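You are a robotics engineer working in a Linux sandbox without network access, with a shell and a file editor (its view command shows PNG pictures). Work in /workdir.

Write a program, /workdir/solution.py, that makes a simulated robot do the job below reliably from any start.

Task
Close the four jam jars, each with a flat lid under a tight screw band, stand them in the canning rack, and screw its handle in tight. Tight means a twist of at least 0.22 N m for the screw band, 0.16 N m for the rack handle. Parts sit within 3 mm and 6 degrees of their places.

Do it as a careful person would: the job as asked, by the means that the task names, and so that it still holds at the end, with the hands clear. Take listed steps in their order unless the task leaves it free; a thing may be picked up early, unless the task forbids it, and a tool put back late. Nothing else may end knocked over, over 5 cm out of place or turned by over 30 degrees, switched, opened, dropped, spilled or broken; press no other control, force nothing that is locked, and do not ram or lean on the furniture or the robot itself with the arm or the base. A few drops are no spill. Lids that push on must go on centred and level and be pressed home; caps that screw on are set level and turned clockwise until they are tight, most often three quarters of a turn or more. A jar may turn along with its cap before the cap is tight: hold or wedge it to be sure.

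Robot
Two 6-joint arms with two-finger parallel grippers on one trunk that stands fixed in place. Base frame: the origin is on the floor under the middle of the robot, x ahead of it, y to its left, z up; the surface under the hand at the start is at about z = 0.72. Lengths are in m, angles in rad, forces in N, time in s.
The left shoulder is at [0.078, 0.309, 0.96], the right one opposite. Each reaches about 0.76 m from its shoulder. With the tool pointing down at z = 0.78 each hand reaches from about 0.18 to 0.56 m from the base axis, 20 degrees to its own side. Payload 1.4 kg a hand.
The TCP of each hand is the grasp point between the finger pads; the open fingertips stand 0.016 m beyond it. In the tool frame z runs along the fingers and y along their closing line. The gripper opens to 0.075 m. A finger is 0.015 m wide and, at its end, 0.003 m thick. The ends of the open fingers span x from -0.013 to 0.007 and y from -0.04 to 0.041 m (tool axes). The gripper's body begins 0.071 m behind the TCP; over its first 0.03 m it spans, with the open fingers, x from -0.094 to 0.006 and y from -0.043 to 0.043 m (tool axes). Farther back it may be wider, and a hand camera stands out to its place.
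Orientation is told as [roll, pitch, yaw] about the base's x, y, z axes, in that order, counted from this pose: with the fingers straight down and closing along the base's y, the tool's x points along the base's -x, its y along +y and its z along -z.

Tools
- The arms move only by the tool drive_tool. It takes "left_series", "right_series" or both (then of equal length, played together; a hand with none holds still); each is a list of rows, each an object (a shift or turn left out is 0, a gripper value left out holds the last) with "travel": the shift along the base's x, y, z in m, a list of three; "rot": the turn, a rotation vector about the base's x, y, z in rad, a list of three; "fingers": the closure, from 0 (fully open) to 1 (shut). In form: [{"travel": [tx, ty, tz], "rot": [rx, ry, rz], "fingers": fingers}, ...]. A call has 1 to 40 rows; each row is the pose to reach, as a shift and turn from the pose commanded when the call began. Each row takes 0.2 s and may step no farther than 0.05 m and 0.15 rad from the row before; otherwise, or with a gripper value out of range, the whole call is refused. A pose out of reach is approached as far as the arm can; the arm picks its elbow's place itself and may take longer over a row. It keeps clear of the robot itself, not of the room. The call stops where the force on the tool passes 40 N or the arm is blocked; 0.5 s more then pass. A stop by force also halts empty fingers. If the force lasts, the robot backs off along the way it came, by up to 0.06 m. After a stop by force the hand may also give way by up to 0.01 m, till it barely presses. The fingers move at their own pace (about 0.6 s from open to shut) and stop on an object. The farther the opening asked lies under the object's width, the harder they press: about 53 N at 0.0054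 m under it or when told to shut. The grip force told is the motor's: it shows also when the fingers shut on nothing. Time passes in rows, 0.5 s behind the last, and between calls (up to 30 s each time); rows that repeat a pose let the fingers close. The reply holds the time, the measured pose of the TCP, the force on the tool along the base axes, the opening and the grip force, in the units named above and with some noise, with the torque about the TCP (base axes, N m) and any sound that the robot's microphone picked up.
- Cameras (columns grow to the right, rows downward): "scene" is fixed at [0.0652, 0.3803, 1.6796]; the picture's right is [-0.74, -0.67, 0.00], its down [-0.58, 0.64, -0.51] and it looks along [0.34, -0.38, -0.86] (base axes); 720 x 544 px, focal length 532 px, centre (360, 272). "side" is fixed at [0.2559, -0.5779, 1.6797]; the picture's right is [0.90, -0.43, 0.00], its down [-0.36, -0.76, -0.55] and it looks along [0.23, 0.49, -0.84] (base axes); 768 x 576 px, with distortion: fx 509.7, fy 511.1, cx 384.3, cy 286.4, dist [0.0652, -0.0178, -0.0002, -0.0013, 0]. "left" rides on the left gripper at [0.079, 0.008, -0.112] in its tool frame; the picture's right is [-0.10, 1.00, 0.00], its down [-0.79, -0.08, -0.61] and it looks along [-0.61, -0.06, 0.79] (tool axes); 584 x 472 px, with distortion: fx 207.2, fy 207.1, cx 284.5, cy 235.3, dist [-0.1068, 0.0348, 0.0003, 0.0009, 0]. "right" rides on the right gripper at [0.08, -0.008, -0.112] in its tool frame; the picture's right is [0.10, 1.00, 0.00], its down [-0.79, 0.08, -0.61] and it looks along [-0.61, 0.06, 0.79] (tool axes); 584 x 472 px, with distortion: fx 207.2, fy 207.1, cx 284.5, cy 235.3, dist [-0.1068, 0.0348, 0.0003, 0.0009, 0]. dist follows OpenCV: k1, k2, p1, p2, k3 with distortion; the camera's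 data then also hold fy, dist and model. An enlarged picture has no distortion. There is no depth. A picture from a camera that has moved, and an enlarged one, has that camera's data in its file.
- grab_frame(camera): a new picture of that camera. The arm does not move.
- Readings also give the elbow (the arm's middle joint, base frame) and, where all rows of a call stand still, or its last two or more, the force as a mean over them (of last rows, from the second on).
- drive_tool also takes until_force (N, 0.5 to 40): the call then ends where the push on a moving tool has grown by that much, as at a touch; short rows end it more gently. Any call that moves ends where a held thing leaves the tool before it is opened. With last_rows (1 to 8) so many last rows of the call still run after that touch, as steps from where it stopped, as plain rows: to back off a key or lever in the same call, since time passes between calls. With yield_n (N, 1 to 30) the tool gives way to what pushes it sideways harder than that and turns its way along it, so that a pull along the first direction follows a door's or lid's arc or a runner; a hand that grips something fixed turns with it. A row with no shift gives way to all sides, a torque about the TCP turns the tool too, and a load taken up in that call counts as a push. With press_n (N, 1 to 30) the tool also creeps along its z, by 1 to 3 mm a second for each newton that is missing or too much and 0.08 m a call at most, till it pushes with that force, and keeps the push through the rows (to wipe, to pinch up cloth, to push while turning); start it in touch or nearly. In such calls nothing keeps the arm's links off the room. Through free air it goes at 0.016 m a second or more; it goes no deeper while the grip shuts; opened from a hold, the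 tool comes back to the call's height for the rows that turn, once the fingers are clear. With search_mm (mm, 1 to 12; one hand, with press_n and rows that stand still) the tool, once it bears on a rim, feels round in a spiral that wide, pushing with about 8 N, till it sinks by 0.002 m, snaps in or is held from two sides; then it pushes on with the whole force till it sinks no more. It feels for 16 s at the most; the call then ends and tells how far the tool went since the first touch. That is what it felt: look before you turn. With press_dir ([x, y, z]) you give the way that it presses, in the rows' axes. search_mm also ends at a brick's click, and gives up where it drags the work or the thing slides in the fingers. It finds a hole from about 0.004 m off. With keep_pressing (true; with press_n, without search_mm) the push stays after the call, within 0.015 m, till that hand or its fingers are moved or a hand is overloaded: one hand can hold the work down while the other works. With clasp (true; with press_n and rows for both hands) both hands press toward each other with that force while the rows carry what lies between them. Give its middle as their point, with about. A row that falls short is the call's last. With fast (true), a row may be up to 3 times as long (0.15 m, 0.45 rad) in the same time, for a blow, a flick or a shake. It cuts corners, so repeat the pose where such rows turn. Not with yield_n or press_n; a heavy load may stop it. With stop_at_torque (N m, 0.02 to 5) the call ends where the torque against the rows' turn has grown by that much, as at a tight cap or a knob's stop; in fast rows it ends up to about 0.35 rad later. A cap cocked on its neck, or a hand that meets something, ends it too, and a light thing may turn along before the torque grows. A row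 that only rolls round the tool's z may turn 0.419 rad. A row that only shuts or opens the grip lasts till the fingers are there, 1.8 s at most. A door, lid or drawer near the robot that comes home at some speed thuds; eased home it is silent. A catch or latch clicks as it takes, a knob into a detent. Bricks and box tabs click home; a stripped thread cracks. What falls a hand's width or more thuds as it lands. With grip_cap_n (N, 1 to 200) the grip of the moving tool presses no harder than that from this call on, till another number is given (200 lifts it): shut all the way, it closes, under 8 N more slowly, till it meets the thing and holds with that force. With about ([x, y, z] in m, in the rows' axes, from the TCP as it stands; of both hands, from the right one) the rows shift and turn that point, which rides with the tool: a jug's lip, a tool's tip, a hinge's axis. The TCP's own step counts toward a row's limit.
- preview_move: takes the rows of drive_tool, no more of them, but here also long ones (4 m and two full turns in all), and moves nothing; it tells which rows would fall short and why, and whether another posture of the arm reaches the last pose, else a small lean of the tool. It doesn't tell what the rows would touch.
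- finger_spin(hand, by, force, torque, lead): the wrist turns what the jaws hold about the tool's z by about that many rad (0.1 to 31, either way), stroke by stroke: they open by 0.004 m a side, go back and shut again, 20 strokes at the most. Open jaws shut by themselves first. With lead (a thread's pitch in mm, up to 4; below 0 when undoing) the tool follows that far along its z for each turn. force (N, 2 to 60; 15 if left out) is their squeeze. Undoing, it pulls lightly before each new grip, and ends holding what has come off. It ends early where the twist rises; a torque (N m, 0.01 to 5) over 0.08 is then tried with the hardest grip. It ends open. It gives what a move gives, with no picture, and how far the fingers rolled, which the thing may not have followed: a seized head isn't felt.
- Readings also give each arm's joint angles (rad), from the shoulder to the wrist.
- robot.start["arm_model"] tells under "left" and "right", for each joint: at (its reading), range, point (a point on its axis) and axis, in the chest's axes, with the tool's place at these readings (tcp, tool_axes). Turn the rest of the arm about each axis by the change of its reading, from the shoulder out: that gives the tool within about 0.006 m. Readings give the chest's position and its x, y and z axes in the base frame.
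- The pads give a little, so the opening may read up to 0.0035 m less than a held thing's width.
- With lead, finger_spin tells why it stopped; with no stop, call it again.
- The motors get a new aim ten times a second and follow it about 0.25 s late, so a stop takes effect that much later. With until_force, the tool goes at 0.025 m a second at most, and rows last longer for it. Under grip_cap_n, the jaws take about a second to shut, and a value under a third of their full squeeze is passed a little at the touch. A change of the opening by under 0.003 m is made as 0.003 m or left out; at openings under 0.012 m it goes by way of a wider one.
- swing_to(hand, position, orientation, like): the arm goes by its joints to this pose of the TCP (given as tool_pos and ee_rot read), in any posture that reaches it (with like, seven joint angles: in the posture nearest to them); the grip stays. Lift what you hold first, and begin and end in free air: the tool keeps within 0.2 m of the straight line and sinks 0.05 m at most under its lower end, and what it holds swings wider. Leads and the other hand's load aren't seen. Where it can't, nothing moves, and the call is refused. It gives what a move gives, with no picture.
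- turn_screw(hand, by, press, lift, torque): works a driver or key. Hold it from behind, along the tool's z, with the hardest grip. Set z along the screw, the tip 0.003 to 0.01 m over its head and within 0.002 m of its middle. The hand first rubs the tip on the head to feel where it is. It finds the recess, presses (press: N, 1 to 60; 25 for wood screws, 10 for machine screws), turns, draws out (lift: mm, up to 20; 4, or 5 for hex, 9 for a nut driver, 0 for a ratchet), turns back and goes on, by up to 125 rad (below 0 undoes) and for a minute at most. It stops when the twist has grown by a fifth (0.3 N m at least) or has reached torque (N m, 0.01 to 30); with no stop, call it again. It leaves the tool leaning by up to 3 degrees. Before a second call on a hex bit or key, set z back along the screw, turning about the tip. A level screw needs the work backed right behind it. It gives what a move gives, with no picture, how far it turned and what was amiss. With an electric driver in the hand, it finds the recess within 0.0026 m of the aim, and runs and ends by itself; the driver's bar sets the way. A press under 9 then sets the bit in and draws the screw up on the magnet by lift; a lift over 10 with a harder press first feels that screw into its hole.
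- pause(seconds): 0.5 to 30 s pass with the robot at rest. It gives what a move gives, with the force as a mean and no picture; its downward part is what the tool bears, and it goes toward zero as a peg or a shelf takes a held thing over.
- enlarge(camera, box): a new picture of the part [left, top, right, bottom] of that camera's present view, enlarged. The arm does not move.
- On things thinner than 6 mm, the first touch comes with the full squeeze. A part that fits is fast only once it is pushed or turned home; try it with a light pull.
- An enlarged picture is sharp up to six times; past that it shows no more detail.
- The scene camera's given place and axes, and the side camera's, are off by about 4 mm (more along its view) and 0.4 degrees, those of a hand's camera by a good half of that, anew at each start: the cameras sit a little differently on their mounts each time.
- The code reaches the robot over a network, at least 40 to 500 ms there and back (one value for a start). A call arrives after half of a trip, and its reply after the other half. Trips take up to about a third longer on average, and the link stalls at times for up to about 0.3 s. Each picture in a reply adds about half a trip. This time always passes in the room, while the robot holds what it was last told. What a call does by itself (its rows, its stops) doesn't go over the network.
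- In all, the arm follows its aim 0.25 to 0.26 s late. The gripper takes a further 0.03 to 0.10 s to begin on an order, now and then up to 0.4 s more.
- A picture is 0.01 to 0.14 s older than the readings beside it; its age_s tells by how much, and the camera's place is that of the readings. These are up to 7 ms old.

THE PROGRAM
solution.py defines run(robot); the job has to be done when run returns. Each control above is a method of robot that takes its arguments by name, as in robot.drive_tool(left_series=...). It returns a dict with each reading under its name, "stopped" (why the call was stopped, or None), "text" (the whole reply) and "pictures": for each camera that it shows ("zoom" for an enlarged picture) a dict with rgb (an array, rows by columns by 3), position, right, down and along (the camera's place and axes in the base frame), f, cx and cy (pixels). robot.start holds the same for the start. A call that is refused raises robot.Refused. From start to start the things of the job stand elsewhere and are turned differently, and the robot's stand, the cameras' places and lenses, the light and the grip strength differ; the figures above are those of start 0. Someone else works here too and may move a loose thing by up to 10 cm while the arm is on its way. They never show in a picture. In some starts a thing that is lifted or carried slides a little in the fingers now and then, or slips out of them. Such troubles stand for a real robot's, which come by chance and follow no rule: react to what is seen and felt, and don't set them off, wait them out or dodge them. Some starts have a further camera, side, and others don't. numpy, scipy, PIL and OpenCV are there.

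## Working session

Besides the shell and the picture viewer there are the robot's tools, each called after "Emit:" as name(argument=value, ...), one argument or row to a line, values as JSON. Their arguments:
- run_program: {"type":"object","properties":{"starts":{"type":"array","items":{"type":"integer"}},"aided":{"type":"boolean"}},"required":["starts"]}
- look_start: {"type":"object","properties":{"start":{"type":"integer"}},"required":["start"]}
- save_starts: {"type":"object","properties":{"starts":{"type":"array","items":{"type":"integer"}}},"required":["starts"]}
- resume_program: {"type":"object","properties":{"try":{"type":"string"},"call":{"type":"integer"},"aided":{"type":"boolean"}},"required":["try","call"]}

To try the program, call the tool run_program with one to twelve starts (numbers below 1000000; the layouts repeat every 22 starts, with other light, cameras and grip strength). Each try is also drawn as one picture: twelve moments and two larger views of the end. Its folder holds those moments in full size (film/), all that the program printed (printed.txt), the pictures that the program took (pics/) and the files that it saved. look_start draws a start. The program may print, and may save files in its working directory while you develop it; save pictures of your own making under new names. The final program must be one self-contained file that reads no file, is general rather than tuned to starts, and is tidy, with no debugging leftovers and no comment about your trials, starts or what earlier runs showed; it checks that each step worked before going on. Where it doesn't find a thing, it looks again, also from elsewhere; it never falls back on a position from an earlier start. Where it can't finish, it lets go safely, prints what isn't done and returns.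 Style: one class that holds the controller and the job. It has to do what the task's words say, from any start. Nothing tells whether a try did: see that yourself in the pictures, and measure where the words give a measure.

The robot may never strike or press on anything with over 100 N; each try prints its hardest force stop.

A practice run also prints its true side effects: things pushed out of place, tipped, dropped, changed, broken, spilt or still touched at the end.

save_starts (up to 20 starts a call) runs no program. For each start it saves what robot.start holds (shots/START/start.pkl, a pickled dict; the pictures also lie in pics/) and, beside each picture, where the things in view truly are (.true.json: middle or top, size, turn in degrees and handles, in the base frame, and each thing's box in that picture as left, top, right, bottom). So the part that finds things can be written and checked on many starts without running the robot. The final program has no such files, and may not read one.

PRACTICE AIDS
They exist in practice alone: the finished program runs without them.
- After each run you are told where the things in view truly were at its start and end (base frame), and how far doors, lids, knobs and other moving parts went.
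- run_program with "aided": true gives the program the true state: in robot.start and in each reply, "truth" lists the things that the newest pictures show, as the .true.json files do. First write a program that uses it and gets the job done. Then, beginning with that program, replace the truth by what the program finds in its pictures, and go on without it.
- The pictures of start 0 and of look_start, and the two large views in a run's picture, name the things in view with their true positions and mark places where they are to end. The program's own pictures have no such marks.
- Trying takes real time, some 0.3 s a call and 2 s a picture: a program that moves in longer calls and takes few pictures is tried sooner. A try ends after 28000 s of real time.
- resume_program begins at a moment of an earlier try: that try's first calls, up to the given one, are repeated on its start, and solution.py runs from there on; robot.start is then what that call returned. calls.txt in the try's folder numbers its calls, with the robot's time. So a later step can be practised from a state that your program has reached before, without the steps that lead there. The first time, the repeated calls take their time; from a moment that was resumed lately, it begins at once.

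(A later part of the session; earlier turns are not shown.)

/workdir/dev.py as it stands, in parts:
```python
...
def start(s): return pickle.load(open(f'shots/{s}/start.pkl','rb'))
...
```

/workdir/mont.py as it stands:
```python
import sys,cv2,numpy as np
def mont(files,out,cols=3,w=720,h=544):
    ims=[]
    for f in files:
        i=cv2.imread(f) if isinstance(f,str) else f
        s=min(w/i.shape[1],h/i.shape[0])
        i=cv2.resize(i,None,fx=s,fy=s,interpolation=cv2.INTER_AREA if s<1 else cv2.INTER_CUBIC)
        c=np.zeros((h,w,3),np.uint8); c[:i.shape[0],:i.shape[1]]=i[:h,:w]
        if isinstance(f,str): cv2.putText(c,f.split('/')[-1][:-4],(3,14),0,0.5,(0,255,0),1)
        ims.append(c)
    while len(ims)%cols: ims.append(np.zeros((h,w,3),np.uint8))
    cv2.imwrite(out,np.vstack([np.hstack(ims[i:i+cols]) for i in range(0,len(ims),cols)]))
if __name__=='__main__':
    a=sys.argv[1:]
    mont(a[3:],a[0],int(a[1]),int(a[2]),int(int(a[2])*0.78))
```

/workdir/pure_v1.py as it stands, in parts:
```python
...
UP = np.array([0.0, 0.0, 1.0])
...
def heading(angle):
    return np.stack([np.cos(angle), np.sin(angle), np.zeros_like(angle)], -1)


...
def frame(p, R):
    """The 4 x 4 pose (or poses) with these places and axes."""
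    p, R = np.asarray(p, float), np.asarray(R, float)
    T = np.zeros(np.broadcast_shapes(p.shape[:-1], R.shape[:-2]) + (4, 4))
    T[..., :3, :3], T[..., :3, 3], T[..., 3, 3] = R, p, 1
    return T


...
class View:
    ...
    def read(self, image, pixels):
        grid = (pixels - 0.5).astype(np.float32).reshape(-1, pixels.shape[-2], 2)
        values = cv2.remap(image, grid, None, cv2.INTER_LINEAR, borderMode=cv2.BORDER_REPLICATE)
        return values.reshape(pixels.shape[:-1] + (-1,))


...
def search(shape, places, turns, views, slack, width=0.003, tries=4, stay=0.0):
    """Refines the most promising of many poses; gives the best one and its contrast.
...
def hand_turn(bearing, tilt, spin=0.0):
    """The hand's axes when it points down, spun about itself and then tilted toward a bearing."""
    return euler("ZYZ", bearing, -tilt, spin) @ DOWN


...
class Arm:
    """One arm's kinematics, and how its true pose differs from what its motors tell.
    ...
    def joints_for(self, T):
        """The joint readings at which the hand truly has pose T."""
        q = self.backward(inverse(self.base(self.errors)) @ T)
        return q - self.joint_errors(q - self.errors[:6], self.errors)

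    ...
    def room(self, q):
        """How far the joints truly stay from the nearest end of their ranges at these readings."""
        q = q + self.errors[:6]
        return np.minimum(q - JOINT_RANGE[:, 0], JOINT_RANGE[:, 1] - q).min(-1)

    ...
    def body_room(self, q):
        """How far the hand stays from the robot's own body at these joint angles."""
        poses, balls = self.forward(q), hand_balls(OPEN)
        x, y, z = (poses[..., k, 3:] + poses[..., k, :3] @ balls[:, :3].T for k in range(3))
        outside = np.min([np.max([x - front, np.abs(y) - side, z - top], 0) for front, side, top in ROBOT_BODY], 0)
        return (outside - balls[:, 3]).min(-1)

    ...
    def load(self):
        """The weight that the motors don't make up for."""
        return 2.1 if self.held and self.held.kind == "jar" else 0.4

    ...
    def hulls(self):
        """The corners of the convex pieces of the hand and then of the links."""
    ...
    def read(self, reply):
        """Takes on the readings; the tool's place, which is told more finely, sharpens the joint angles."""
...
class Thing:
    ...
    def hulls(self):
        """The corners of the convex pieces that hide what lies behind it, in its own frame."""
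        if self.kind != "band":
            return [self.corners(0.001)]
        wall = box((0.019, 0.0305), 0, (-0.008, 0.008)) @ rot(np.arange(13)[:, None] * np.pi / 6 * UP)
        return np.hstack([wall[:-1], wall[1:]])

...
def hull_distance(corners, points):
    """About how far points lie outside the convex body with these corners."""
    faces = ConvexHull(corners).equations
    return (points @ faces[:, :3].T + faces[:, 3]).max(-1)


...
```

Emit:
run_program(
  starts=[242,243,244,245,246,247,248,249,250,251,252,253],
)

```text
start 242: the program ran to its end; ended at 53 s after 42 calls; force stops 0; side effects: none; picture: runs/040_start242/film.png
truly, at the start (base frame, m): canning rack middle [0.492, -0.06, 0.737], turned -177.0 degrees; strawberry jam jar middle [0.679, 0.146, 0.769], turned -15.0 degrees; flat lid middle [0.555, 0.155, 0.747], turned -89.0 degrees; strawberry jam jar middle [0.576, 0.321, 0.769], turned -4.0 degrees; flat lid middle [0.554, 0.235, 0.747], turned -89.0 degrees; strawberry jam jar middle [0.634, -0.426, 0.769], turned -111.0 degrees; flat lid middle [0.577, -0.314, 0.747], turned -106.0 degrees; strawberry jam jar middle [0.475, -0.223, 0.769], turned -42.0 degrees; flat lid middle [0.554, -0.391, 0.747], turned -106.0 degrees; screw band middle [0.459, 0.136, 0.743], turned -18.0 degrees; screw band middle [0.432, 0.314, 0.743], turned 22.0 degrees; screw band middle [0.442, -0.467, 0.743], turned -46.0 degrees; screw band middle [0.432, -0.308, 0.741], turned -45.0 degrees; rack handle middle [0.602, -0.472, 0.749], turned 75.0 degrees; jam jar board middle [0.559, 0.23, 0.732], turned -89.0 degrees; jam jar board middle [0.56, -0.388, 0.733], turned -106.0 degrees
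truly, at the end (base frame, m): canning rack middle [0.492, -0.06, 0.737], turned -177.0 degrees; strawberry jam jar middle [0.679, 0.146, 0.769], turned -15.0 degrees; flat lid middle [0.555, 0.155, 0.747], turned -89.0 degrees; strawberry jam jar middle [0.576, 0.321, 0.769], turned -4.0 degrees; flat lid middle [0.554, 0.235, 0.747], turned -89.0 degrees; strawberry jam jar middle [0.634, -0.426, 0.769], turned -111.0 degrees; flat lid middle [0.577, -0.314, 0.747], turned -106.0 degrees; strawberry jam jar middle [0.475, -0.223, 0.769], turned -42.0 degrees; flat lid middle [0.554, -0.391, 0.747], turned -106.0 degrees; screw band middle [0.459, 0.136, 0.743], turned -18.0 degrees; screw band middle [0.432, 0.314, 0.743], turned 22.0 degrees; screw band middle [0.442, -0.467, 0.743], turned -46.0 degrees; screw band middle [0.432, -0.308, 0.741], turned -45.0 degrees; rack handle middle [0.602, -0.472, 0.749], turned 75.0 degrees
Trying again: the rack isn't seen
Trying again: the rack isn't seen
Trying again: the rack isn't seen
Trying again: the rack isn't seen
Trying again: the rack isn't seen
Trying again: the rack isn't seen
Trying again: the rack isn't seen
Trying again: the rack isn't seen
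Not done: 4 jars aren't closed tight; 4 jars aren't in the rack; the handle isn't screwed in tight

start 243: the program ran to its end; ended at 2576 s after 995 calls; force stops 0; side effects: none; picture: runs/040_start243/film.png
truly, at the start (base frame, m): canning rack middle [0.499, -0.079, 0.737], turned 5.0 degrees; strawberry jam jar middle [0.686, -0.055, 0.753], turned 7.0 degrees; flat lid middle [0.559, 0.168, 0.747], turned -88.0 degrees; strawberry jam jar middle [0.646, 0.337, 0.769], turned 113.0 degrees; flat lid middle [0.557, 0.248, 0.747], turned -88.0 degrees; strawberry jam jar middle [0.647, -0.29, 0.769], turned -77.0 degrees; flat lid middle [0.557, -0.286, 0.747], turned -92.0 degrees; strawberry jam jar middle [0.644, -0.37, 0.769], turned -52.0 degrees; flat lid middle [0.554, -0.366, 0.747], turned -92.0 degrees; screw band middle [0.445, 0.159, 0.743], turned -16.0 degrees; screw band middle [0.41, 0.298, 0.739], turned -115.0 degrees; screw band middle [0.404, -0.263, 0.737], turned 129.0 degrees; screw band middle [0.412, -0.386, 0.741], turned 136.0 degrees; rack handle middle [0.654, -0.447, 0.749], turned -117.0 degrees; yellow t-shirt middle [0.571, -0.701, 0.752], its own corners (two of the hem, then the upper outer ends) [[0.484, -0.709, 0.722], [0.557, -0.696, 0.721], [0.617, -0.8, 0.721], [0.513, -0.625, 0.721]], the middle of its top edge [0.659, -0.724, 0.722], 21% lying open; jam jar board middle [0.559, -0.361, 0.733], turned -92.0 degrees
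truly, at the end (base frame, m): canning rack middle [0.5, -0.078, 0.737], turned 1.0 degrees; strawberry jam jar middle [0.455, -0.122, 0.758], turned -79.0 degrees; flat lid middle [0.455, -0.122, 0.791], turned 133.0 degrees; strawberry jam jar middle [0.454, -0.033, 0.758], turned -167.0 degrees; flat lid middle [0.454, -0.033, 0.791], turned 97.0 degrees; strawberry jam jar middle [0.544, -0.122, 0.758], turned -20.0 degrees; flat lid middle [0.543, -0.122, 0.791], turned 77.0 degrees; strawberry jam jar middle [0.542, -0.033, 0.758], turned -89.0 degrees; flat lid middle [0.542, -0.033, 0.791], turned -8.0 degrees; screw band middle [0.455, -0.122, 0.788], turned -127.0 degrees; screw band middle [0.454, -0.033, 0.788], turned 35.0 degrees; screw band middle [0.542, -0.033, 0.788], turned -155.0 degrees; screw band middle [0.544, -0.122, 0.788], turned -26.0 degrees; rack handle middle [0.5, -0.078, 0.783], turned -74.0 degrees
Trying again: no handle is within reach
Trying again: no handle is within reach
Done.

start 244: the program ran to its end; ended at 2186 s after 990 calls; force stops 0; side effects: none; picture: runs/040_start244/film.png
truly, at the start (base frame, m): canning rack middle [0.504, -0.082, 0.737], turned 101.0 degrees; strawberry jam jar middle [0.689, 0.013, 0.753], turned -154.0 degrees; flat lid middle [0.551, 0.116, 0.747], turned -92.0 degrees; strawberry jam jar middle [0.627, 0.26, 0.769], turned 10.0 degrees; flat lid middle [0.553, 0.196, 0.747], turned -92.0 degrees; strawberry jam jar middle [0.487, -0.201, 0.748], turned -179.0 degrees; flat lid middle [0.558, -0.325, 0.747], turned -90.0 degrees; strawberry jam jar middle [0.637, -0.348, 0.769], turned 79.0 degrees; flat lid middle [0.558, -0.405, 0.747], turned -90.0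 degrees; screw band middle [0.484, 0.105, 0.743], turned 0.0 degrees; screw band middle [0.483, 0.18, 0.743], turned -86.0 degrees; screw band middle [0.459, -0.491, 0.743], turned 141.0 degrees; screw band middle [0.38, -0.304, 0.727], turned -65.0 degrees; rack handle middle [0.708, -0.469, 0.743], turned -2.0 degrees; jam jar board middle [0.563, -0.4, 0.733], turned -90.0 degrees; yellow t-shirt middle [0.571, -0.751, 0.752], its own corners (two of the hem, then the upper outer ends) [[0.484, -0.759, 0.722], [0.557, -0.746, 0.721], [0.617, -0.85, 0.721], [0.513, -0.675, 0.721]], the middle of its top edge [0.659, -0.774, 0.722], 21% lying open
truly, at the end (base frame, m): canning rack middle [0.505, -0.08, 0.737], turned 100.0 degrees; strawberry jam jar middle [0.468, -0.13, 0.758], turned -34.0 degrees; flat lid middle [0.468, -0.13, 0.791], turned -56.0 degrees; strawberry jam jar middle [0.453, -0.043, 0.758], turned -43.0 degrees; flat lid middle [0.452, -0.044, 0.791], turned 178.0 degrees; strawberry jam jar middle [0.554, -0.115, 0.758], turned 142.0 degrees; flat lid middle [0.54, -0.029, 0.791], turned -29.0 degrees; strawberry jam jar middle [0.54, -0.029, 0.758], turned -123.0 degrees; flat lid middle [0.555, -0.115, 0.791], turned 101.0 degrees; screw band middle [0.468, -0.13, 0.788], turned 119.0 degrees; screw band middle [0.453, -0.043, 0.788], turned 78.0 degrees; screw band middle [0.54, -0.029, 0.788], turned 141.0 degrees; screw band middle [0.554, -0.115, 0.788], turned 117.0 degrees; rack handle middle [0.505, -0.08, 0.783], turned -71.0 degrees
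Trying again: the lid doesn't sit on its jar
Done.

start 245: the program ran to its end; ended at 2544 s after 999 calls; force stops 0; side effects: none; picture: runs/040_start245/film.png
truly, at the start (base frame, m): canning rack middle [0.467, -0.06, 0.737], turned -110.0 degrees; strawberry jam jar middle [0.689, -0.028, 0.753], turned -45.0 degrees; flat lid middle [0.564, 0.147, 0.747], turned -90.0 degrees; strawberry jam jar middle [0.651, 0.302, 0.769], turned 4.0 degrees; flat lid middle [0.564, 0.227, 0.747], turned -90.0 degrees; strawberry jam jar middle [0.698, -0.253, 0.769], turned 15.0 degrees; flat lid middle [0.563, -0.264, 0.747], turned -90.0 degrees; strawberry jam jar middle [0.672, -0.36, 0.769], turned 117.0 degrees; flat lid middle [0.563, -0.344, 0.747], turned -90.0 degrees; screw band middle [0.419, 0.139, 0.739], turned -43.0 degrees; screw band middle [0.47, 0.324, 0.743], turned 27.0 degrees; screw band middle [0.404, -0.292, 0.735], turned 153.0 degrees; screw band middle [0.421, -0.392, 0.74], turned 159.0 degrees; rack handle middle [0.475, -0.465, 0.742], turned -14.0 degrees; jam jar board middle [0.569, 0.222, 0.732], turned -90.0 degrees; yellow t-shirt middle [0.571, -0.701, 0.752], its own corners (two of the hem, then the upper outer ends) [[0.484, -0.709, 0.722], [0.557, -0.696, 0.721], [0.617, -0.8, 0.721], [0.513, -0.625, 0.721]], the middle of its top edge [0.659, -0.724, 0.722], 21% lying open
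truly, at the end (base frame, m): canning rack middle [0.401, -0.078, 0.737], turned -113.0 degrees; strawberry jam jar middle [0.377, -0.02, 0.758], turned 163.0 degrees; flat lid middle [0.377, -0.02, 0.791], turned -80.0 degrees; strawberry jam jar middle [0.344, -0.101, 0.758], turned -141.0 degrees; flat lid middle [0.344, -0.102, 0.791], turned 44.0 degrees; strawberry jam jar middle [0.458, -0.057, 0.758], turned -32.0 degrees; flat lid middle [0.425, -0.137, 0.791], turned -91.0 degrees; strawberry jam jar middle [0.425, -0.138, 0.758], turned -13.0 degrees; flat lid middle [0.458, -0.056, 0.791], turned 111.0 degrees; screw band middle [0.377, -0.02, 0.788], turned 113.0 degrees; screw band middle [0.344, -0.101, 0.788], turned 114.0 degrees; screw band middle [0.425, -0.138, 0.788], turned -99.0 degrees; screw band middle [0.458, -0.057, 0.788], turned 18.0 degrees; rack handle middle [0.401, -0.078, 0.783], turned 77.0 degrees
Trying again: the rack isn't where it should be
Trying again: no handle is within reach
Trying again: no handle is within reach
Done.

start 246: the program ran to its end; ended at 2240 s after 1020 calls; force stops 0; side effects: none; picture: runs/040_start246/film.png
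truly, at the start (base frame, m): canning rack middle [0.421, -0.066, 0.737], turned -45.0 degrees; strawberry jam jar middle [0.625, -0.082, 0.753], turned -82.0 degrees; flat lid middle [0.509, 0.157, 0.747], turned -87.0 degrees; strawberry jam jar middle [0.714, 0.245, 0.747], turned 95.0 degrees; flat lid middle [0.505, 0.237, 0.747], turned -87.0 degrees; strawberry jam jar middle [0.757, -0.403, 0.747], turned -92.0 degrees; flat lid middle [0.561, -0.3, 0.747], turned -92.0 degrees; strawberry jam jar middle [0.476, -0.499, 0.769], turned -68.0 degrees; flat lid middle [0.557, -0.38, 0.747], turned -92.0 degrees; screw band middle [0.408, 0.14, 0.743], turned -3.0 degrees; screw band middle [0.415, 0.309, 0.743], turned -62.0 degrees; screw band middle [0.452, -0.274, 0.743], turned 14.0 degrees; screw band middle [0.392, -0.374, 0.727], turned 128.0 degrees; rack handle middle [0.631, -0.427, 0.749], turned -137.0 degrees; yellow t-shirt middle [0.571, -0.701, 0.752], its own corners (two of the hem, then the upper outer ends) [[0.484, -0.709, 0.722], [0.557, -0.696, 0.721], [0.617, -0.8, 0.721], [0.513, -0.625, 0.721]], the middle of its top edge [0.659, -0.724, 0.722], 21% lying open; jam jar board middle [0.51, 0.232, 0.732], turned -87.0 degrees
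truly, at the end (base frame, m): canning rack middle [0.42, -0.067, 0.737], turned -48.0 degrees; strawberry jam jar middle [0.423, -0.004, 0.758], turned 170.0 degrees; flat lid middle [0.356, -0.063, 0.791], turned 112.0 degrees; strawberry jam jar middle [0.417, -0.13, 0.758], turned -142.0 degrees; flat lid middle [0.423, -0.003, 0.791], turned 45.0 degrees; strawberry jam jar middle [0.482, -0.072, 0.758], turned -128.0 degrees; flat lid middle [0.481, -0.071, 0.791], turned 128.0 degrees; strawberry jam jar middle [0.357, -0.063, 0.758], turned -102.0 degrees; flat lid middle [0.417, -0.13, 0.791], turned 45.0 degrees; screw band middle [0.423, -0.004, 0.788], turned 66.0 degrees; screw band middle [0.357, -0.063, 0.788], turned 24.0 degrees; screw band middle [0.417, -0.13, 0.788], turned 179.0 degrees; screw band middle [0.482, -0.072, 0.788], turned 160.0 degrees; rack handle middle [0.42, -0.067, 0.783], turned 55.0 degrees
Trying again: something lies where the jar is to go
Done.

start 247: the program ran to its end; ended at 2759 s after 1139 calls; force stops 0; side effects: none; picture: runs/040_start247/film.png
truly, at the start (base frame, m): canning rack middle [0.569, -0.025, 0.737], turned -12.0 degrees; strawberry jam jar middle [0.646, 0.146, 0.769], turned 168.0 degrees; flat lid middle [0.556, 0.191, 0.747], turned -97.0 degrees; strawberry jam jar middle [0.486, 0.255, 0.769], turned -34.0 degrees; flat lid middle [0.566, 0.27, 0.747], turned -97.0 degrees; strawberry jam jar middle [0.581, -0.407, 0.769], turned -18.0 degrees; flat lid middle [0.492, -0.226, 0.747], turned -87.0 degrees; strawberry jam jar middle [0.706, -0.291, 0.748], turned 96.0 degrees; flat lid middle [0.497, -0.306, 0.747], turned -87.0 degrees; screw band middle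 [0.382, 0.051, 0.727], turned 75.0 degrees; screw band middle [0.49, 0.352, 0.743], turned -95.0 degrees; screw band middle [0.328, -0.301, 0.727], turned -132.0 degrees; screw band middle [0.414, -0.311, 0.743], turned -87.0 degrees; rack handle middle [0.428, -0.21, 0.749], turned 56.0 degrees; jam jar board middle [0.502, -0.301, 0.733], turned -87.0 degrees; jam jar board middle [0.571, 0.265, 0.732], turned -97.0 degrees
truly, at the end (base frame, m): canning rack middle [0.57, -0.023, 0.737], turned -19.0 degrees; strawberry jam jar middle [0.625, 0.005, 0.758], turned 8.0 degrees; flat lid middle [0.625, 0.006, 0.791], turned 15.0 degrees; strawberry jam jar middle [0.542, 0.033, 0.758], turned 57.0 degrees; flat lid middle [0.542, 0.034, 0.791], turned 50.0 degrees; strawberry jam jar middle [0.513, -0.051, 0.758], turned -84.0 degrees; flat lid middle [0.597, -0.08, 0.791], turned 113.0 degrees; strawberry jam jar middle [0.597, -0.079, 0.758], turned 100.0 degrees; flat lid middle [0.514, -0.051, 0.791], turned 10.0 degrees; screw band middle [0.625, 0.005, 0.788], turned 52.0 degrees; screw band middle [0.542, 0.033, 0.788], turned -65.0 degrees; screw band middle [0.597, -0.079, 0.788], turned -70.0 degrees; screw band middle [0.513, -0.051, 0.788], turned -79.0 degrees; rack handle middle [0.57, -0.023, 0.783], turned -125.0 degrees
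Trying again: the jar isn't where it should be
Done.

start 248: the program ran to its end; ended at 2112 s after 957 calls; force stops 0; side effects: none; picture: runs/040_start248/film.png
truly, at the start (base frame, m): canning rack middle [0.452, -0.143, 0.737], turned 179.0 degrees; strawberry jam jar middle [0.662, -0.131, 0.753], turned 18.0 degrees; flat lid middle [0.564, 0.092, 0.747], turned -88.0 degrees; strawberry jam jar middle [0.651, 0.175, 0.769], turned -98.0 degrees; flat lid middle [0.561, 0.172, 0.747], turned -88.0 degrees; strawberry jam jar middle [0.656, -0.337, 0.769], turned -74.0 degrees; flat lid middle [0.566, -0.338, 0.747], turned -89.0 degrees; strawberry jam jar middle [0.622, -0.497, 0.769], turned 24.0 degrees; flat lid middle [0.567, -0.418, 0.747], turned -89.0 degrees; screw band middle [0.416, 0.085, 0.738], turned -99.0 degrees; screw band middle [0.626, 0.264, 0.743], turned 105.0 degrees; screw band middle [0.381, -0.388, 0.727], turned 0.0 degrees; screw band middle [0.465, -0.376, 0.743], turned -87.0 degrees; rack handle middle [0.575, -0.563, 0.74], turned 132.0 degrees; yellow t-shirt middle [0.571, -0.751, 0.752], its own corners (two of the hem, then the upper outer ends) [[0.484, -0.759, 0.722], [0.557, -0.746, 0.721], [0.617, -0.85, 0.721], [0.513, -0.675, 0.721]], the middle of its top edge [0.659, -0.774, 0.722], 21% lying open; jam jar board middle [0.572, -0.413, 0.733], turned -89.0 degrees
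truly, at the end (base frame, m): canning rack middle [0.45, -0.144, 0.737], turned 178.0 degrees; strawberry jam jar middle [0.407, -0.1, 0.758], turned -163.0 degrees; flat lid middle [0.406, -0.1, 0.791], turned -76.0 degrees; strawberry jam jar middle [0.404, -0.187, 0.758], turned 72.0 degrees; flat lid middle [0.403, -0.187, 0.791], turned 127.0 degrees; strawberry jam jar middle [0.493, -0.102, 0.758], turned 178.0 degrees; flat lid middle [0.492, -0.19, 0.791], turned 66.0 degrees; strawberry jam jar middle [0.492, -0.19, 0.758], turned -106.0 degrees; flat lid middle [0.493, -0.102, 0.791], turned -86.0 degrees; screw band middle [0.404, -0.187, 0.788], turned -54.0 degrees; screw band middle [0.407, -0.1, 0.788], turned -117.0 degrees; screw band middle [0.493, -0.102, 0.788], turned 130.0 degrees; screw band middle [0.492, -0.19, 0.788], turned 110.0 degrees; rack handle middle [0.45, -0.144, 0.783], turned 36.0 degrees
Done.

start 249: the program ran to its end; ended at 2181 s after 1003 calls; force stops 0; side effects: none; picture: runs/040_start249/film.png
truly, at the start (base frame, m): canning rack middle [0.453, -0.067, 0.737], turned -154.0 degrees; strawberry jam jar middle [0.631, 0.117, 0.769], turned 19.0 degrees; flat lid middle [0.558, 0.155, 0.747], turned -90.0 degrees; strawberry jam jar middle [0.652, 0.295, 0.769], turned 98.0 degrees; flat lid middle [0.558, 0.235, 0.747], turned -90.0 degrees; strawberry jam jar middle [0.659, -0.457, 0.769], turned -21.0 degrees; flat lid middle [0.558, -0.275, 0.747], turned -90.0 degrees; strawberry jam jar middle [0.671, -0.36, 0.769], turned 11.0 degrees; flat lid middle [0.558, -0.355, 0.747], turned -90.0 degrees; screw band middle [0.42, 0.113, 0.738], turned -8.0 degrees; screw band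 middle [0.572, 0.321, 0.743], turned -82.0 degrees; screw band middle [0.475, -0.275, 0.743], turned -90.0 degrees; screw band middle [0.452, -0.455, 0.743], turned 151.0 degrees; rack handle middle [0.589, -0.494, 0.74], turned -48.0 degrees; yellow t-shirt middle [0.571, -0.701, 0.752], its own corners (two of the hem, then the upper outer ends) [[0.484, -0.709, 0.722], [0.557, -0.696, 0.721], [0.617, -0.8, 0.721], [0.513, -0.625, 0.721]], the middle of its top edge [0.659, -0.724, 0.722], 21% lying open; jam jar board middle [0.563, 0.23, 0.732], turned -90.0 degrees
truly, at the end (base frame, m): canning rack middle [0.45, -0.068, 0.737], turned -162.0 degrees; strawberry jam jar middle [0.394, -0.038, 0.758], turned -131.0 degrees; flat lid middle [0.422, -0.125, 0.791], turned -88.0 degrees; strawberry jam jar middle [0.422, -0.124, 0.758], turned 34.0 degrees; flat lid middle [0.394, -0.038, 0.791], turned -144.0 degrees; strawberry jam jar middle [0.478, -0.012, 0.758], turned -58.0 degrees; flat lid middle [0.478, -0.013, 0.791], turned -27.0 degrees; strawberry jam jar middle [0.505, -0.096, 0.758], turned -70.0 degrees; flat lid middle [0.504, -0.096, 0.791], turned -49.0 degrees; screw band middle [0.394, -0.038, 0.788], turned -96.0 degrees; screw band middle [0.422, -0.124, 0.788], turned 167.0 degrees; screw band middle [0.478, -0.012, 0.788], turned -165.0 degrees; screw band middle [0.505, -0.096, 0.788], turned -43.0 degrees; rack handle middle [0.45, -0.068, 0.783], turned 158.0 degrees
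Done.

start 250: the program ran to its end; ended at 2272 s after 1053 calls; force stops 0; side effects: none; picture: runs/040_start250/film.png
truly, at the start (base frame, m): canning rack middle [0.468, -0.02, 0.737], turned -15.0 degrees; strawberry jam jar middle [0.675, 0.115, 0.76], turned 145.0 degrees; flat lid middle [0.558, 0.205, 0.747], turned -90.0 degrees; strawberry jam jar middle [0.702, 0.259, 0.769], turned -14.0 degrees; flat lid middle [0.558, 0.285, 0.747], turned -90.0 degrees; strawberry jam jar middle [0.593, -0.394, 0.769], turned -65.0 degrees; flat lid middle [0.558, -0.225, 0.747], turned -90.0 degrees; strawberry jam jar middle [0.628, -0.288, 0.769], turned -88.0 degrees; flat lid middle [0.558, -0.305, 0.747], turned -90.0 degrees; screw band middle [0.404, 0.206, 0.736], turned -164.0 degrees; screw band middle [0.443, 0.323, 0.743], turned 165.0 degrees; screw band middle [0.475, -0.225, 0.743], turned -90.0 degrees; screw band middle [0.38, -0.244, 0.727], turned -101.0 degrees; rack handle middle [0.507, -0.438, 0.743], turned -54.0 degrees; yellow t-shirt middle [0.571, -0.651, 0.752], its own corners (two of the hem, then the upper outer ends) [[0.484, -0.659, 0.722], [0.557, -0.646, 0.721], [0.617, -0.75, 0.721], [0.513, -0.575, 0.721]], the middle of its top edge [0.659, -0.674, 0.722], 21% lying open; jam jar board middle [0.563, -0.3, 0.733], turned -90.0 degrees
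truly, at the end (base frame, m): canning rack middle [0.539, -0.009, 0.737], turned -25.0 degrees; strawberry jam jar middle [0.598, 0.013, 0.758], turned -117.0 degrees; flat lid middle [0.518, 0.051, 0.791], turned 34.0 degrees; strawberry jam jar middle [0.518, 0.051, 0.758], turned -166.0 degrees; flat lid middle [0.598, 0.013, 0.791], turned 0.0 degrees; strawberry jam jar middle [0.48, -0.03, 0.758], turned 171.0 degrees; flat lid middle [0.56, -0.068, 0.791], turned -137.0 degrees; strawberry jam jar middle [0.56, -0.067, 0.758], turned -34.0 degrees; flat lid middle [0.48, -0.029, 0.791], turned 52.0 degrees; screw band middle [0.598, 0.013, 0.788], turned -52.0 degrees; screw band middle [0.518, 0.051, 0.788], turned -64.0 degrees; screw band middle [0.48, -0.03, 0.788], turned 67.0 degrees; screw band middle [0.56, -0.067, 0.788], turned 118.0 degrees; rack handle middle [0.539, -0.009, 0.783], turned -80.0 degrees
Trying again: the left hand's camera doesn't find the rack
Done.

start 251: the program ran to its end; ended at 2144 s after 972 calls; force stops 0; side effects: none; picture: runs/040_start251/film.png
truly, at the start (base frame, m): canning rack middle [0.466, -0.063, 0.737], turned 78.0 degrees; strawberry jam jar middle [0.704, 0.152, 0.769], turned -103.0 degrees; flat lid middle [0.561, 0.149, 0.747], turned -91.0 degrees; strawberry jam jar middle [0.66, 0.282, 0.769], turned -124.0 degrees; flat lid middle [0.563, 0.229, 0.747], turned -91.0 degrees; strawberry jam jar middle [0.648, -0.275, 0.769], turned -75.0 degrees; flat lid middle [0.558, -0.275, 0.747], turned -90.0 degrees; strawberry jam jar middle [0.63, -0.427, 0.769], turned -101.0 degrees; flat lid middle [0.558, -0.355, 0.747], turned -90.0 degrees; screw band middle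 [0.393, 0.118, 0.727], turned 164.0 degrees; screw band middle [0.537, 0.305, 0.743], turned 25.0 degrees; screw band middle [0.379, -0.331, 0.727], turned -45.0 degrees; screw band middle [0.471, -0.325, 0.743], turned 56.0 degrees; rack handle middle [0.537, -0.498, 0.743], turned -175.0 degrees; jam jar board middle [0.563, -0.35, 0.733], turned -90.0 degrees; jam jar board middle [0.568, 0.224, 0.732], turned -91.0 degrees
truly, at the end (base frame, m): canning rack middle [0.463, -0.065, 0.737], turned 75.0 degrees; strawberry jam jar middle [0.431, -0.011, 0.758], turned 96.0 degrees; flat lid middle [0.408, -0.095, 0.791], turned -3.0 degrees; strawberry jam jar middle [0.408, -0.095, 0.758], turned 38.0 degrees; flat lid middle [0.43, -0.011, 0.791], turned 167.0 degrees; strawberry jam jar middle [0.516, -0.034, 0.758], turned 58.0 degrees; flat lid middle [0.515, -0.035, 0.791], turned 133.0 degrees; strawberry jam jar middle [0.493, -0.12, 0.758], turned -120.0 degrees; flat lid middle [0.493, -0.12, 0.791], turned -170.0 degrees; screw band middle [0.431, -0.011, 0.788], turned 61.0 degrees; screw band middle [0.408, -0.095, 0.788], turned 5.0 degrees; screw band middle [0.516, -0.034, 0.788], turned -31.0 degrees; screw band middle [0.493, -0.12, 0.788], turned 72.0 degrees; rack handle middle [0.463, -0.065, 0.783], turned -111.0 degrees
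Trying again: the jar isn't where it should be
Done.

start 252: the program ran to its end; ended at 2424 s after 990 calls; force stops 0; side effects: none; picture: runs/040_start252/film.png
truly, at the start (base frame, m): canning rack middle [0.43, -0.048, 0.737], turned 10.0 degrees; strawberry jam jar middle [0.7, -0.104, 0.753], turned -122.0 degrees; flat lid middle [0.558, 0.155, 0.747], turned -90.0 degrees; strawberry jam jar middle [0.591, 0.32, 0.769], turned 35.0 degrees; flat lid middle [0.558, 0.235, 0.747], turned -90.0 degrees; strawberry jam jar middle [0.7, -0.278, 0.769], turned 137.0 degrees; flat lid middle [0.558, -0.275, 0.747], turned -90.0 degrees; strawberry jam jar middle [0.66, -0.381, 0.769], turned -116.0 degrees; flat lid middle [0.558, -0.355, 0.747], turned -90.0 degrees; screw band middle [0.379, 0.118, 0.727], turned -85.0 degrees; screw band middle [0.434, 0.239, 0.743], turned -84.0 degrees; screw band middle [0.383, -0.251, 0.727], turned -162.0 degrees; screw band middle [0.386, -0.345, 0.727], turned 33.0 degrees; rack handle middle [0.518, -0.498, 0.743], turned -25.0 degrees; jam jar board middle [0.563, -0.35, 0.733], turned -90.0 degrees
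truly, at the end (base frame, m): canning rack middle [0.43, -0.048, 0.737], turned 9.0 degrees; strawberry jam jar middle [0.465, 0.003, 0.758], turned -83.0 degrees; flat lid middle [0.379, -0.011, 0.791], turned -112.0 degrees; strawberry jam jar middle [0.379, -0.011, 0.758], turned 102.0 degrees; flat lid middle [0.465, 0.003, 0.791], turned 13.0 degrees; strawberry jam jar middle [0.479, -0.084, 0.758], turned 54.0 degrees; flat lid middle [0.393, -0.099, 0.791], turned 162.0 degrees; strawberry jam jar middle [0.393, -0.099, 0.758], turned -64.0 degrees; flat lid middle [0.479, -0.084, 0.791], turned -45.0 degrees; screw band middle [0.465, 0.003, 0.788], turned 148.0 degrees; screw band middle [0.379, -0.011, 0.788], turned -116.0 degrees; screw band middle [0.479, -0.084, 0.788], turned -97.0 degrees; screw band middle [0.393, -0.099, 0.788], turned 127.0 degrees; rack handle middle [0.43, -0.048, 0.783], turned -49.0 degrees
Trying again: the jar isn't where it should be
Done.

start 253: the program ran to its end; ended at 2038 s after 946 calls; force stops 0; side effects: none; picture: runs/040_start253/film.png
truly, at the start (base frame, m): canning rack middle [0.508, -0.079, 0.737], turned -90.0 degrees; strawberry jam jar middle [0.685, 0.016, 0.753], turned -5.0 degrees; flat lid middle [0.558, 0.155, 0.747], turned -90.0 degrees; strawberry jam jar middle [0.642, 0.329, 0.769], turned 94.0 degrees; flat lid middle [0.558, 0.235, 0.747], turned -90.0 degrees; strawberry jam jar middle [0.695, -0.331, 0.769], turned 64.0 degrees; flat lid middle [0.563, -0.326, 0.747], turned -98.0 degrees; strawberry jam jar middle [0.642, -0.417, 0.769], turned -58.0 degrees; flat lid middle [0.553, -0.405, 0.747], turned -98.0 degrees; screw band middle [0.458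, 0.099, 0.743], turned 127.0 degrees; screw band middle [0.411, 0.297, 0.738], turned -143.0 degrees; screw band middle [0.439, -0.29, 0.743], turned 92.0 degrees; screw band middle [0.39, -0.378, 0.727], turned -170.0 degrees; rack handle middle [0.609, -0.493, 0.749], turned -75.0 degrees; jam jar board middle [0.558, -0.401, 0.733], turned -98.0 degrees; jam jar board middle [0.563, 0.23, 0.732], turned -90.0 degrees
truly, at the end (base frame, m): canning rack middle [0.504, -0.081, 0.737], turned -91.0 degrees; strawberry jam jar middle [0.459, -0.123, 0.758], turned 134.0 degrees; flat lid middle [0.459, -0.123, 0.791], turned 92.0 degrees; strawberry jam jar middle [0.459, -0.034, 0.758], turned 9.0 degrees; flat lid middle [0.459, -0.035, 0.791], turned -116.0 degrees; strawberry jam jar middle [0.547, -0.039, 0.758], turned 55.0 degrees; flat lid middle [0.546, -0.125, 0.791], turned -31.0 degrees; strawberry jam jar middle [0.545, -0.125, 0.758], turned 144.0 degrees; flat lid middle [0.548, -0.039, 0.791], turned -40.0 degrees; screw band middle [0.459, -0.123, 0.788], turned -125.0 degrees; screw band middle [0.459, -0.034, 0.788], turned 11.0 degrees; screw band middle [0.547, -0.039, 0.788], turned 172.0 degrees; screw band middle [0.545, -0.125, 0.788], turned -75.0 degrees; rack handle middle [0.504, -0.081, 0.783], turned -53.0 degrees
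Done.
```

```bash
cd /workdir && ls runs/040_start242 runs/040_start242/pics | head -60; head -20 runs/040_start242/calls.txt
```

```text
runs/040_start242:
calls.txt
film
film.png
pics
printed.txt
solution.py

runs/040_start242/pics:
000_left.json
000_left.png
000_right.json
000_right.png
000_scene.json
000_scene.png
000_side.json
000_side.png
009_zoom.json
009_zoom.png
010_zoom.json
010_zoom.png
013_zoom.json
013_zoom.png
014_zoom.json
014_zoom.png
018_zoom.json
018_zoom.png
019_zoom.json
019_zoom.png
023_zoom.json
023_zoom.png
024_zoom.json
024_zoom.png
027_zoom.json
027_zoom.png
028_zoom.json
028_zoom.png
032_zoom.json
032_zoom.png
033_zoom.json
033_zoom.png
037_zoom.json
037_zoom.png
038_zoom.json
038_zoom.png
041_zoom.json
041_zoom.png
042_zoom.json
042_zoom.png
1 1.2 s pause
2 2.4 s pause
3 6.3 s drive_tool
4 7.2 s swing_to
5 11.1 s drive_tool
6 12.0 s swing_to
7 12.2 s enlarge
8 12.8 s enlarge
9 14.8 s pause
10 15.9 s pause
11 16.1 s enlarge
12 16.7 s enlarge
13 18.7 s pause
14 19.9 s pause
15 20.1 s enlarge
16 20.7 s enlarge
17 22.6 s pause
18 23.8 s pause
19 24.0 s enlarge
20 24.5 s enlarge
```

View /workdir/runs/040_start242/film.png

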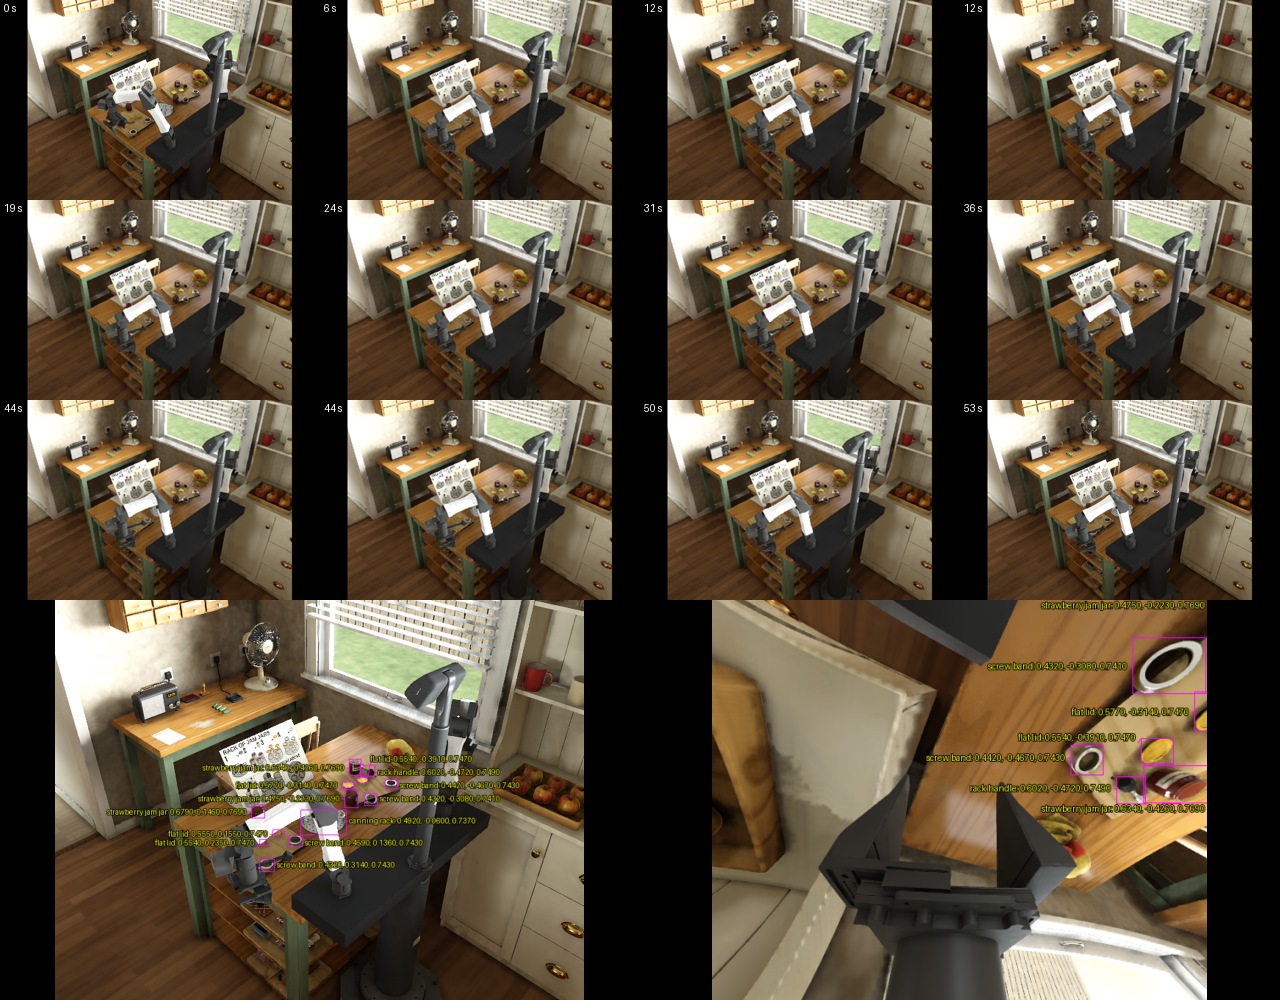

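```bash
cd /workdir && python3 mont.py v/a.png 3 620 runs/040_start242/pics/000_scene.png runs/040_start242/pics/009_zoom.png runs/040_start242/pics/010_zoom.png runs/040_start242/pics/000_side.png runs/040_start242/pics/000_left.png runs/040_start242/pics/000_right.png; cat runs/040_start242/pics/000_scene.json runs/040_start242/pics/010_zoom.json
```

```text
{"position": [-0.8152, 1.3079, 2.1769], "right": [-0.7166, -0.6975, 0.0], "down": [-0.4065, 0.4176, -0.8126], "along": [0.5668, -0.5823, -0.5828], "f": 747.3, "cx": 360.0, "cy": 272.0, "age_s": 0.039}{"position": [-0.8152, 1.3079, 2.1769], "right": [-0.7166, -0.6975, 0.0], "down": [-0.4065, 0.4176, -0.8126], "along": [0.5668, -0.5823, -0.5828], "f": 5516.1, "cx": -19.0, "cy": 328.5, "age_s": 0.038}
```

View /workdir/v/a.png

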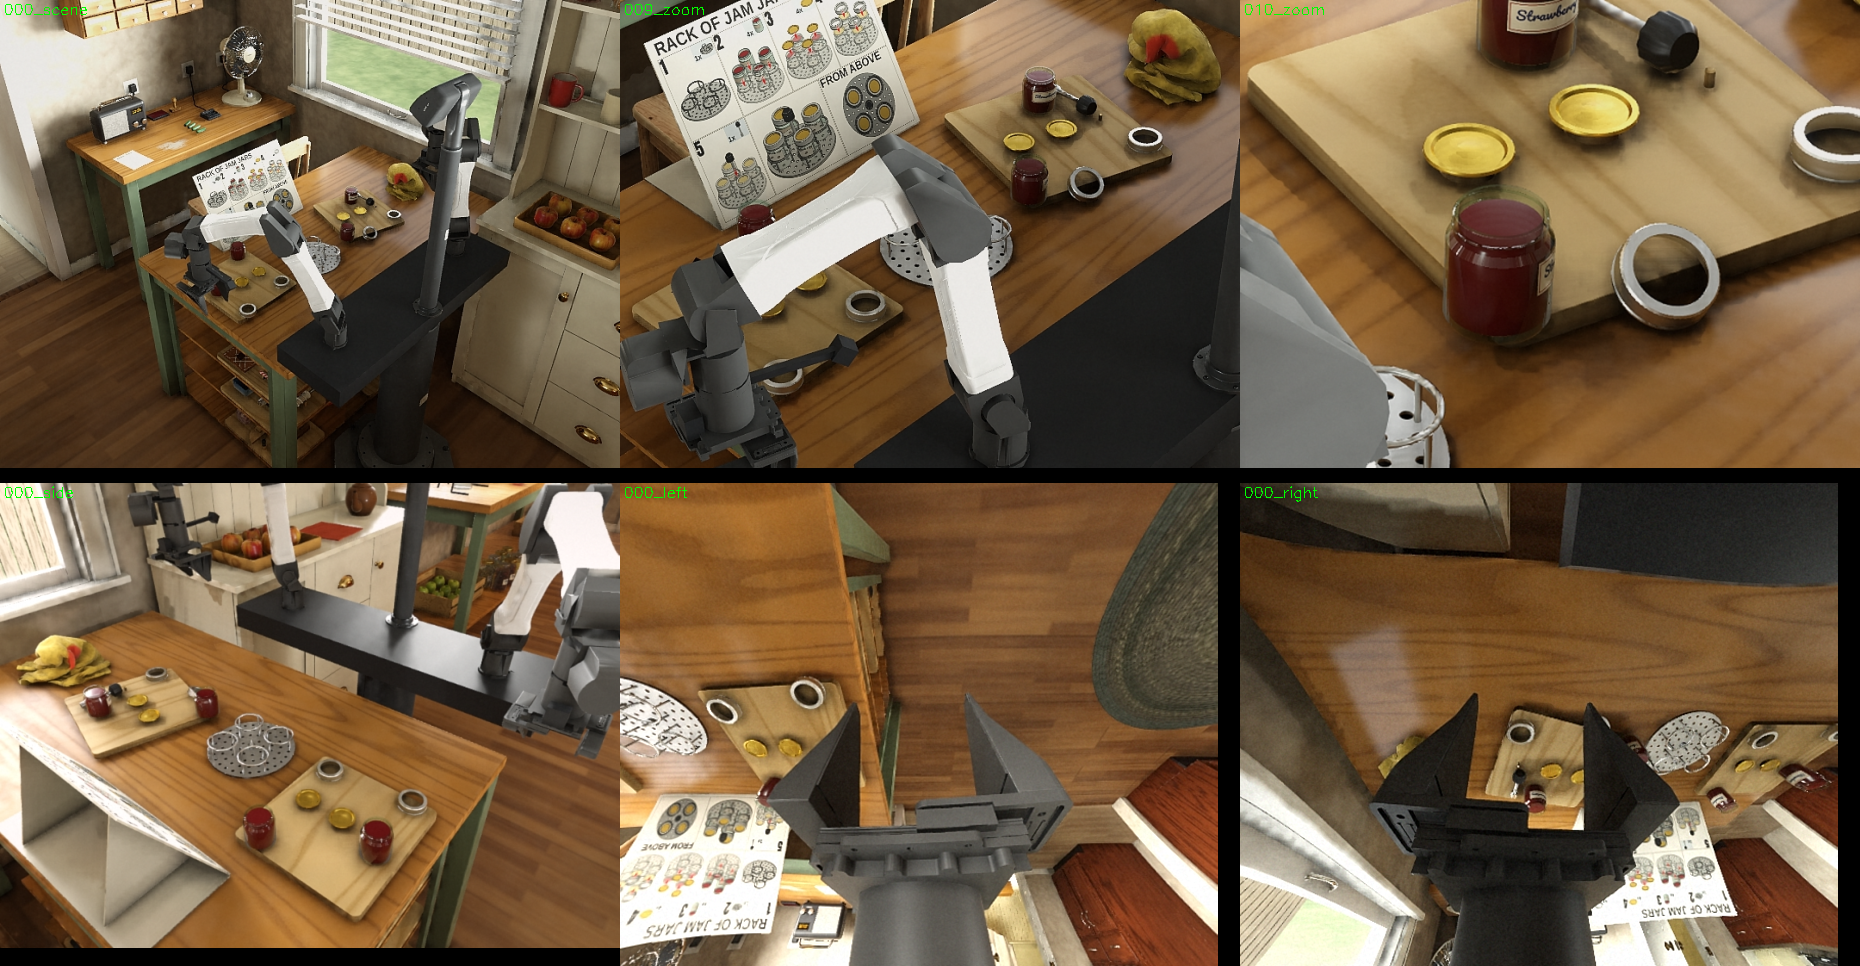

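```bash
cd /workdir && export OMP_NUM_THREADS=1 && cat > t100.py <<'E'
import glob, json, re, numpy as np, sys
exec(open('pure_v1.py').read())
cams = {}
for f in glob.glob('runs/*/pics/000_scene.json')+glob.glob('shots/*/pics/*scene.json'):
    m = re.search(r'start(\d+)|shots/(\d+)', f); n = int(m.group(1) or m.group(2))
    cams[n] = (json.load(open(f)), bool(glob.glob(f.replace('scene', 'side'))))
print(len(cams), 'side', sum(s for _, s in cams.values()))
x, y = np.meshgrid(np.linspace(.33, .66, 12), np.linspace(-.24, .08, 12))
P = np.stack([x, y, .724+0*x], -1).reshape(-1, 3)
def hidden(arm, eye, bearing, reach, up=-.01):
    b = bearing*arm.side
    arm.joints = arm.joints_for(frame(arm.shoulder+reach*heading(b)+up*UP, hand_turn(b, 0.)))
    rays = P+np.linspace(0, 1, 60)[:, None, None]*(eye-P)
    return (np.min([hull_distance(h, rays) for h in arm.hulls()], (0, 1)) < 0).mean()
arms = [Arm('left', 1), Arm('right', -1)]
opts = [(1.2, .27), (1.2, .4), (.8, .27), (.4, .27), (.8, .4), (1.2, .2)]
for a in arms[:1]:
    for o in opts: hidden(a, np.array([0, 0, 2.]), *o); print(o, a.joints.round(2), a.room(a.joints).round(2), a.body_room(a.joints).round(3))
for n, (c, s) in sorted(cams.items()):
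    e = np.array(c['position']); h = [[hidden(a, e, *o) for o in opts] for a in arms]
    if max(h[0][0], h[1][0]) > .03: print(n, e.round(2), 'side' if s else '    ', np.round(h[0], 2) if h[0][0] > .03 else '', np.round(h[1], 2) if h[1][0] > .03 else '')
E_ = np.array([c['position'] for c, _ in cams.values()]); d = E_-[.5, -.05, .72]
print('az', np.sort(np.degrees(np.arctan2(d[:, 1], -d[:, 0])).round()).astype(int))
print('el', np.percentile(np.degrees(np.arctan2(d[:, 2], np.hypot(d[:, 0], d[:, 1]))), [0, 10, 50, 90, 100]).round(), 'dist', np.percentile(np.linalg.norm(d, axis=1), [0, 10, 50, 90, 100]).round(2))
E
python3 t100.py
```

```text
153 side 153
(1.2, 0.27) [-1.19  0.16  1.77  1.21  1.59  0.01] 0.21 0.073
(1.2, 0.4) [-1.19  0.71  0.97  1.46  1.59  0.01] 0.08 0.148
(0.8, 0.27) [-0.79  0.17  1.77  1.21  1.58  0.01] 0.33 0.046
(0.4, 0.27) [-0.4   0.17  1.77  1.21  1.58  0.  ] 0.33 0.086
(0.8, 0.4) [-0.8   0.72  0.97  1.45  1.58  0.  ] 0.08 0.121
(1.2, 0.2) [-1.19 -0.1   2.04  1.2   1.59  0.01] 0.21 0.016
114 [-0.86  1.18  2.23] side [0.58 0.06 0.61 0.58 0.15 0.82] 
242 [-0.82  1.31  2.18] side [0.79 0.24 0.78 0.73 0.35 0.92] 
az [-170 -166 -165 -161 -157 -157 -152 -149 -149 -147 -146 -145 -145 -144
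 -142 -142 -135 -135 -135 -133 -133 -133 -131 -130 -129 -127 -127 -127
 -124 -124 -122 -121 -121 -119 -119 -118 -118 -115 -111 -110 -109 -109
 -107 -106 -101 -101  -95  -94  -92  -91  -81  -74  -72  -72  -71  -71
  -70  -69  -67  -62  -60   42   42   43   44   44   45   45   46   46
   47   48   48   48   52   52   52   53   53   54   56   59   59   62
   62   62   62   64   66   66   68   68   69   69   69   71   72   73
   74   77   89   92   94   95   98   99   99   99  101  103  104  107
  107  107  107  109  109  113  114  116  120  120  121  122  122  123
  128  129  130  131  132  133  136  136  137  137  138  141  141  143
  144  146  153  155  158  160  162  162  165  169  171  179  179]
el [37. 40. 50. 59. 62.] dist [0.96 1.02 1.1  1.18 2.39]
```

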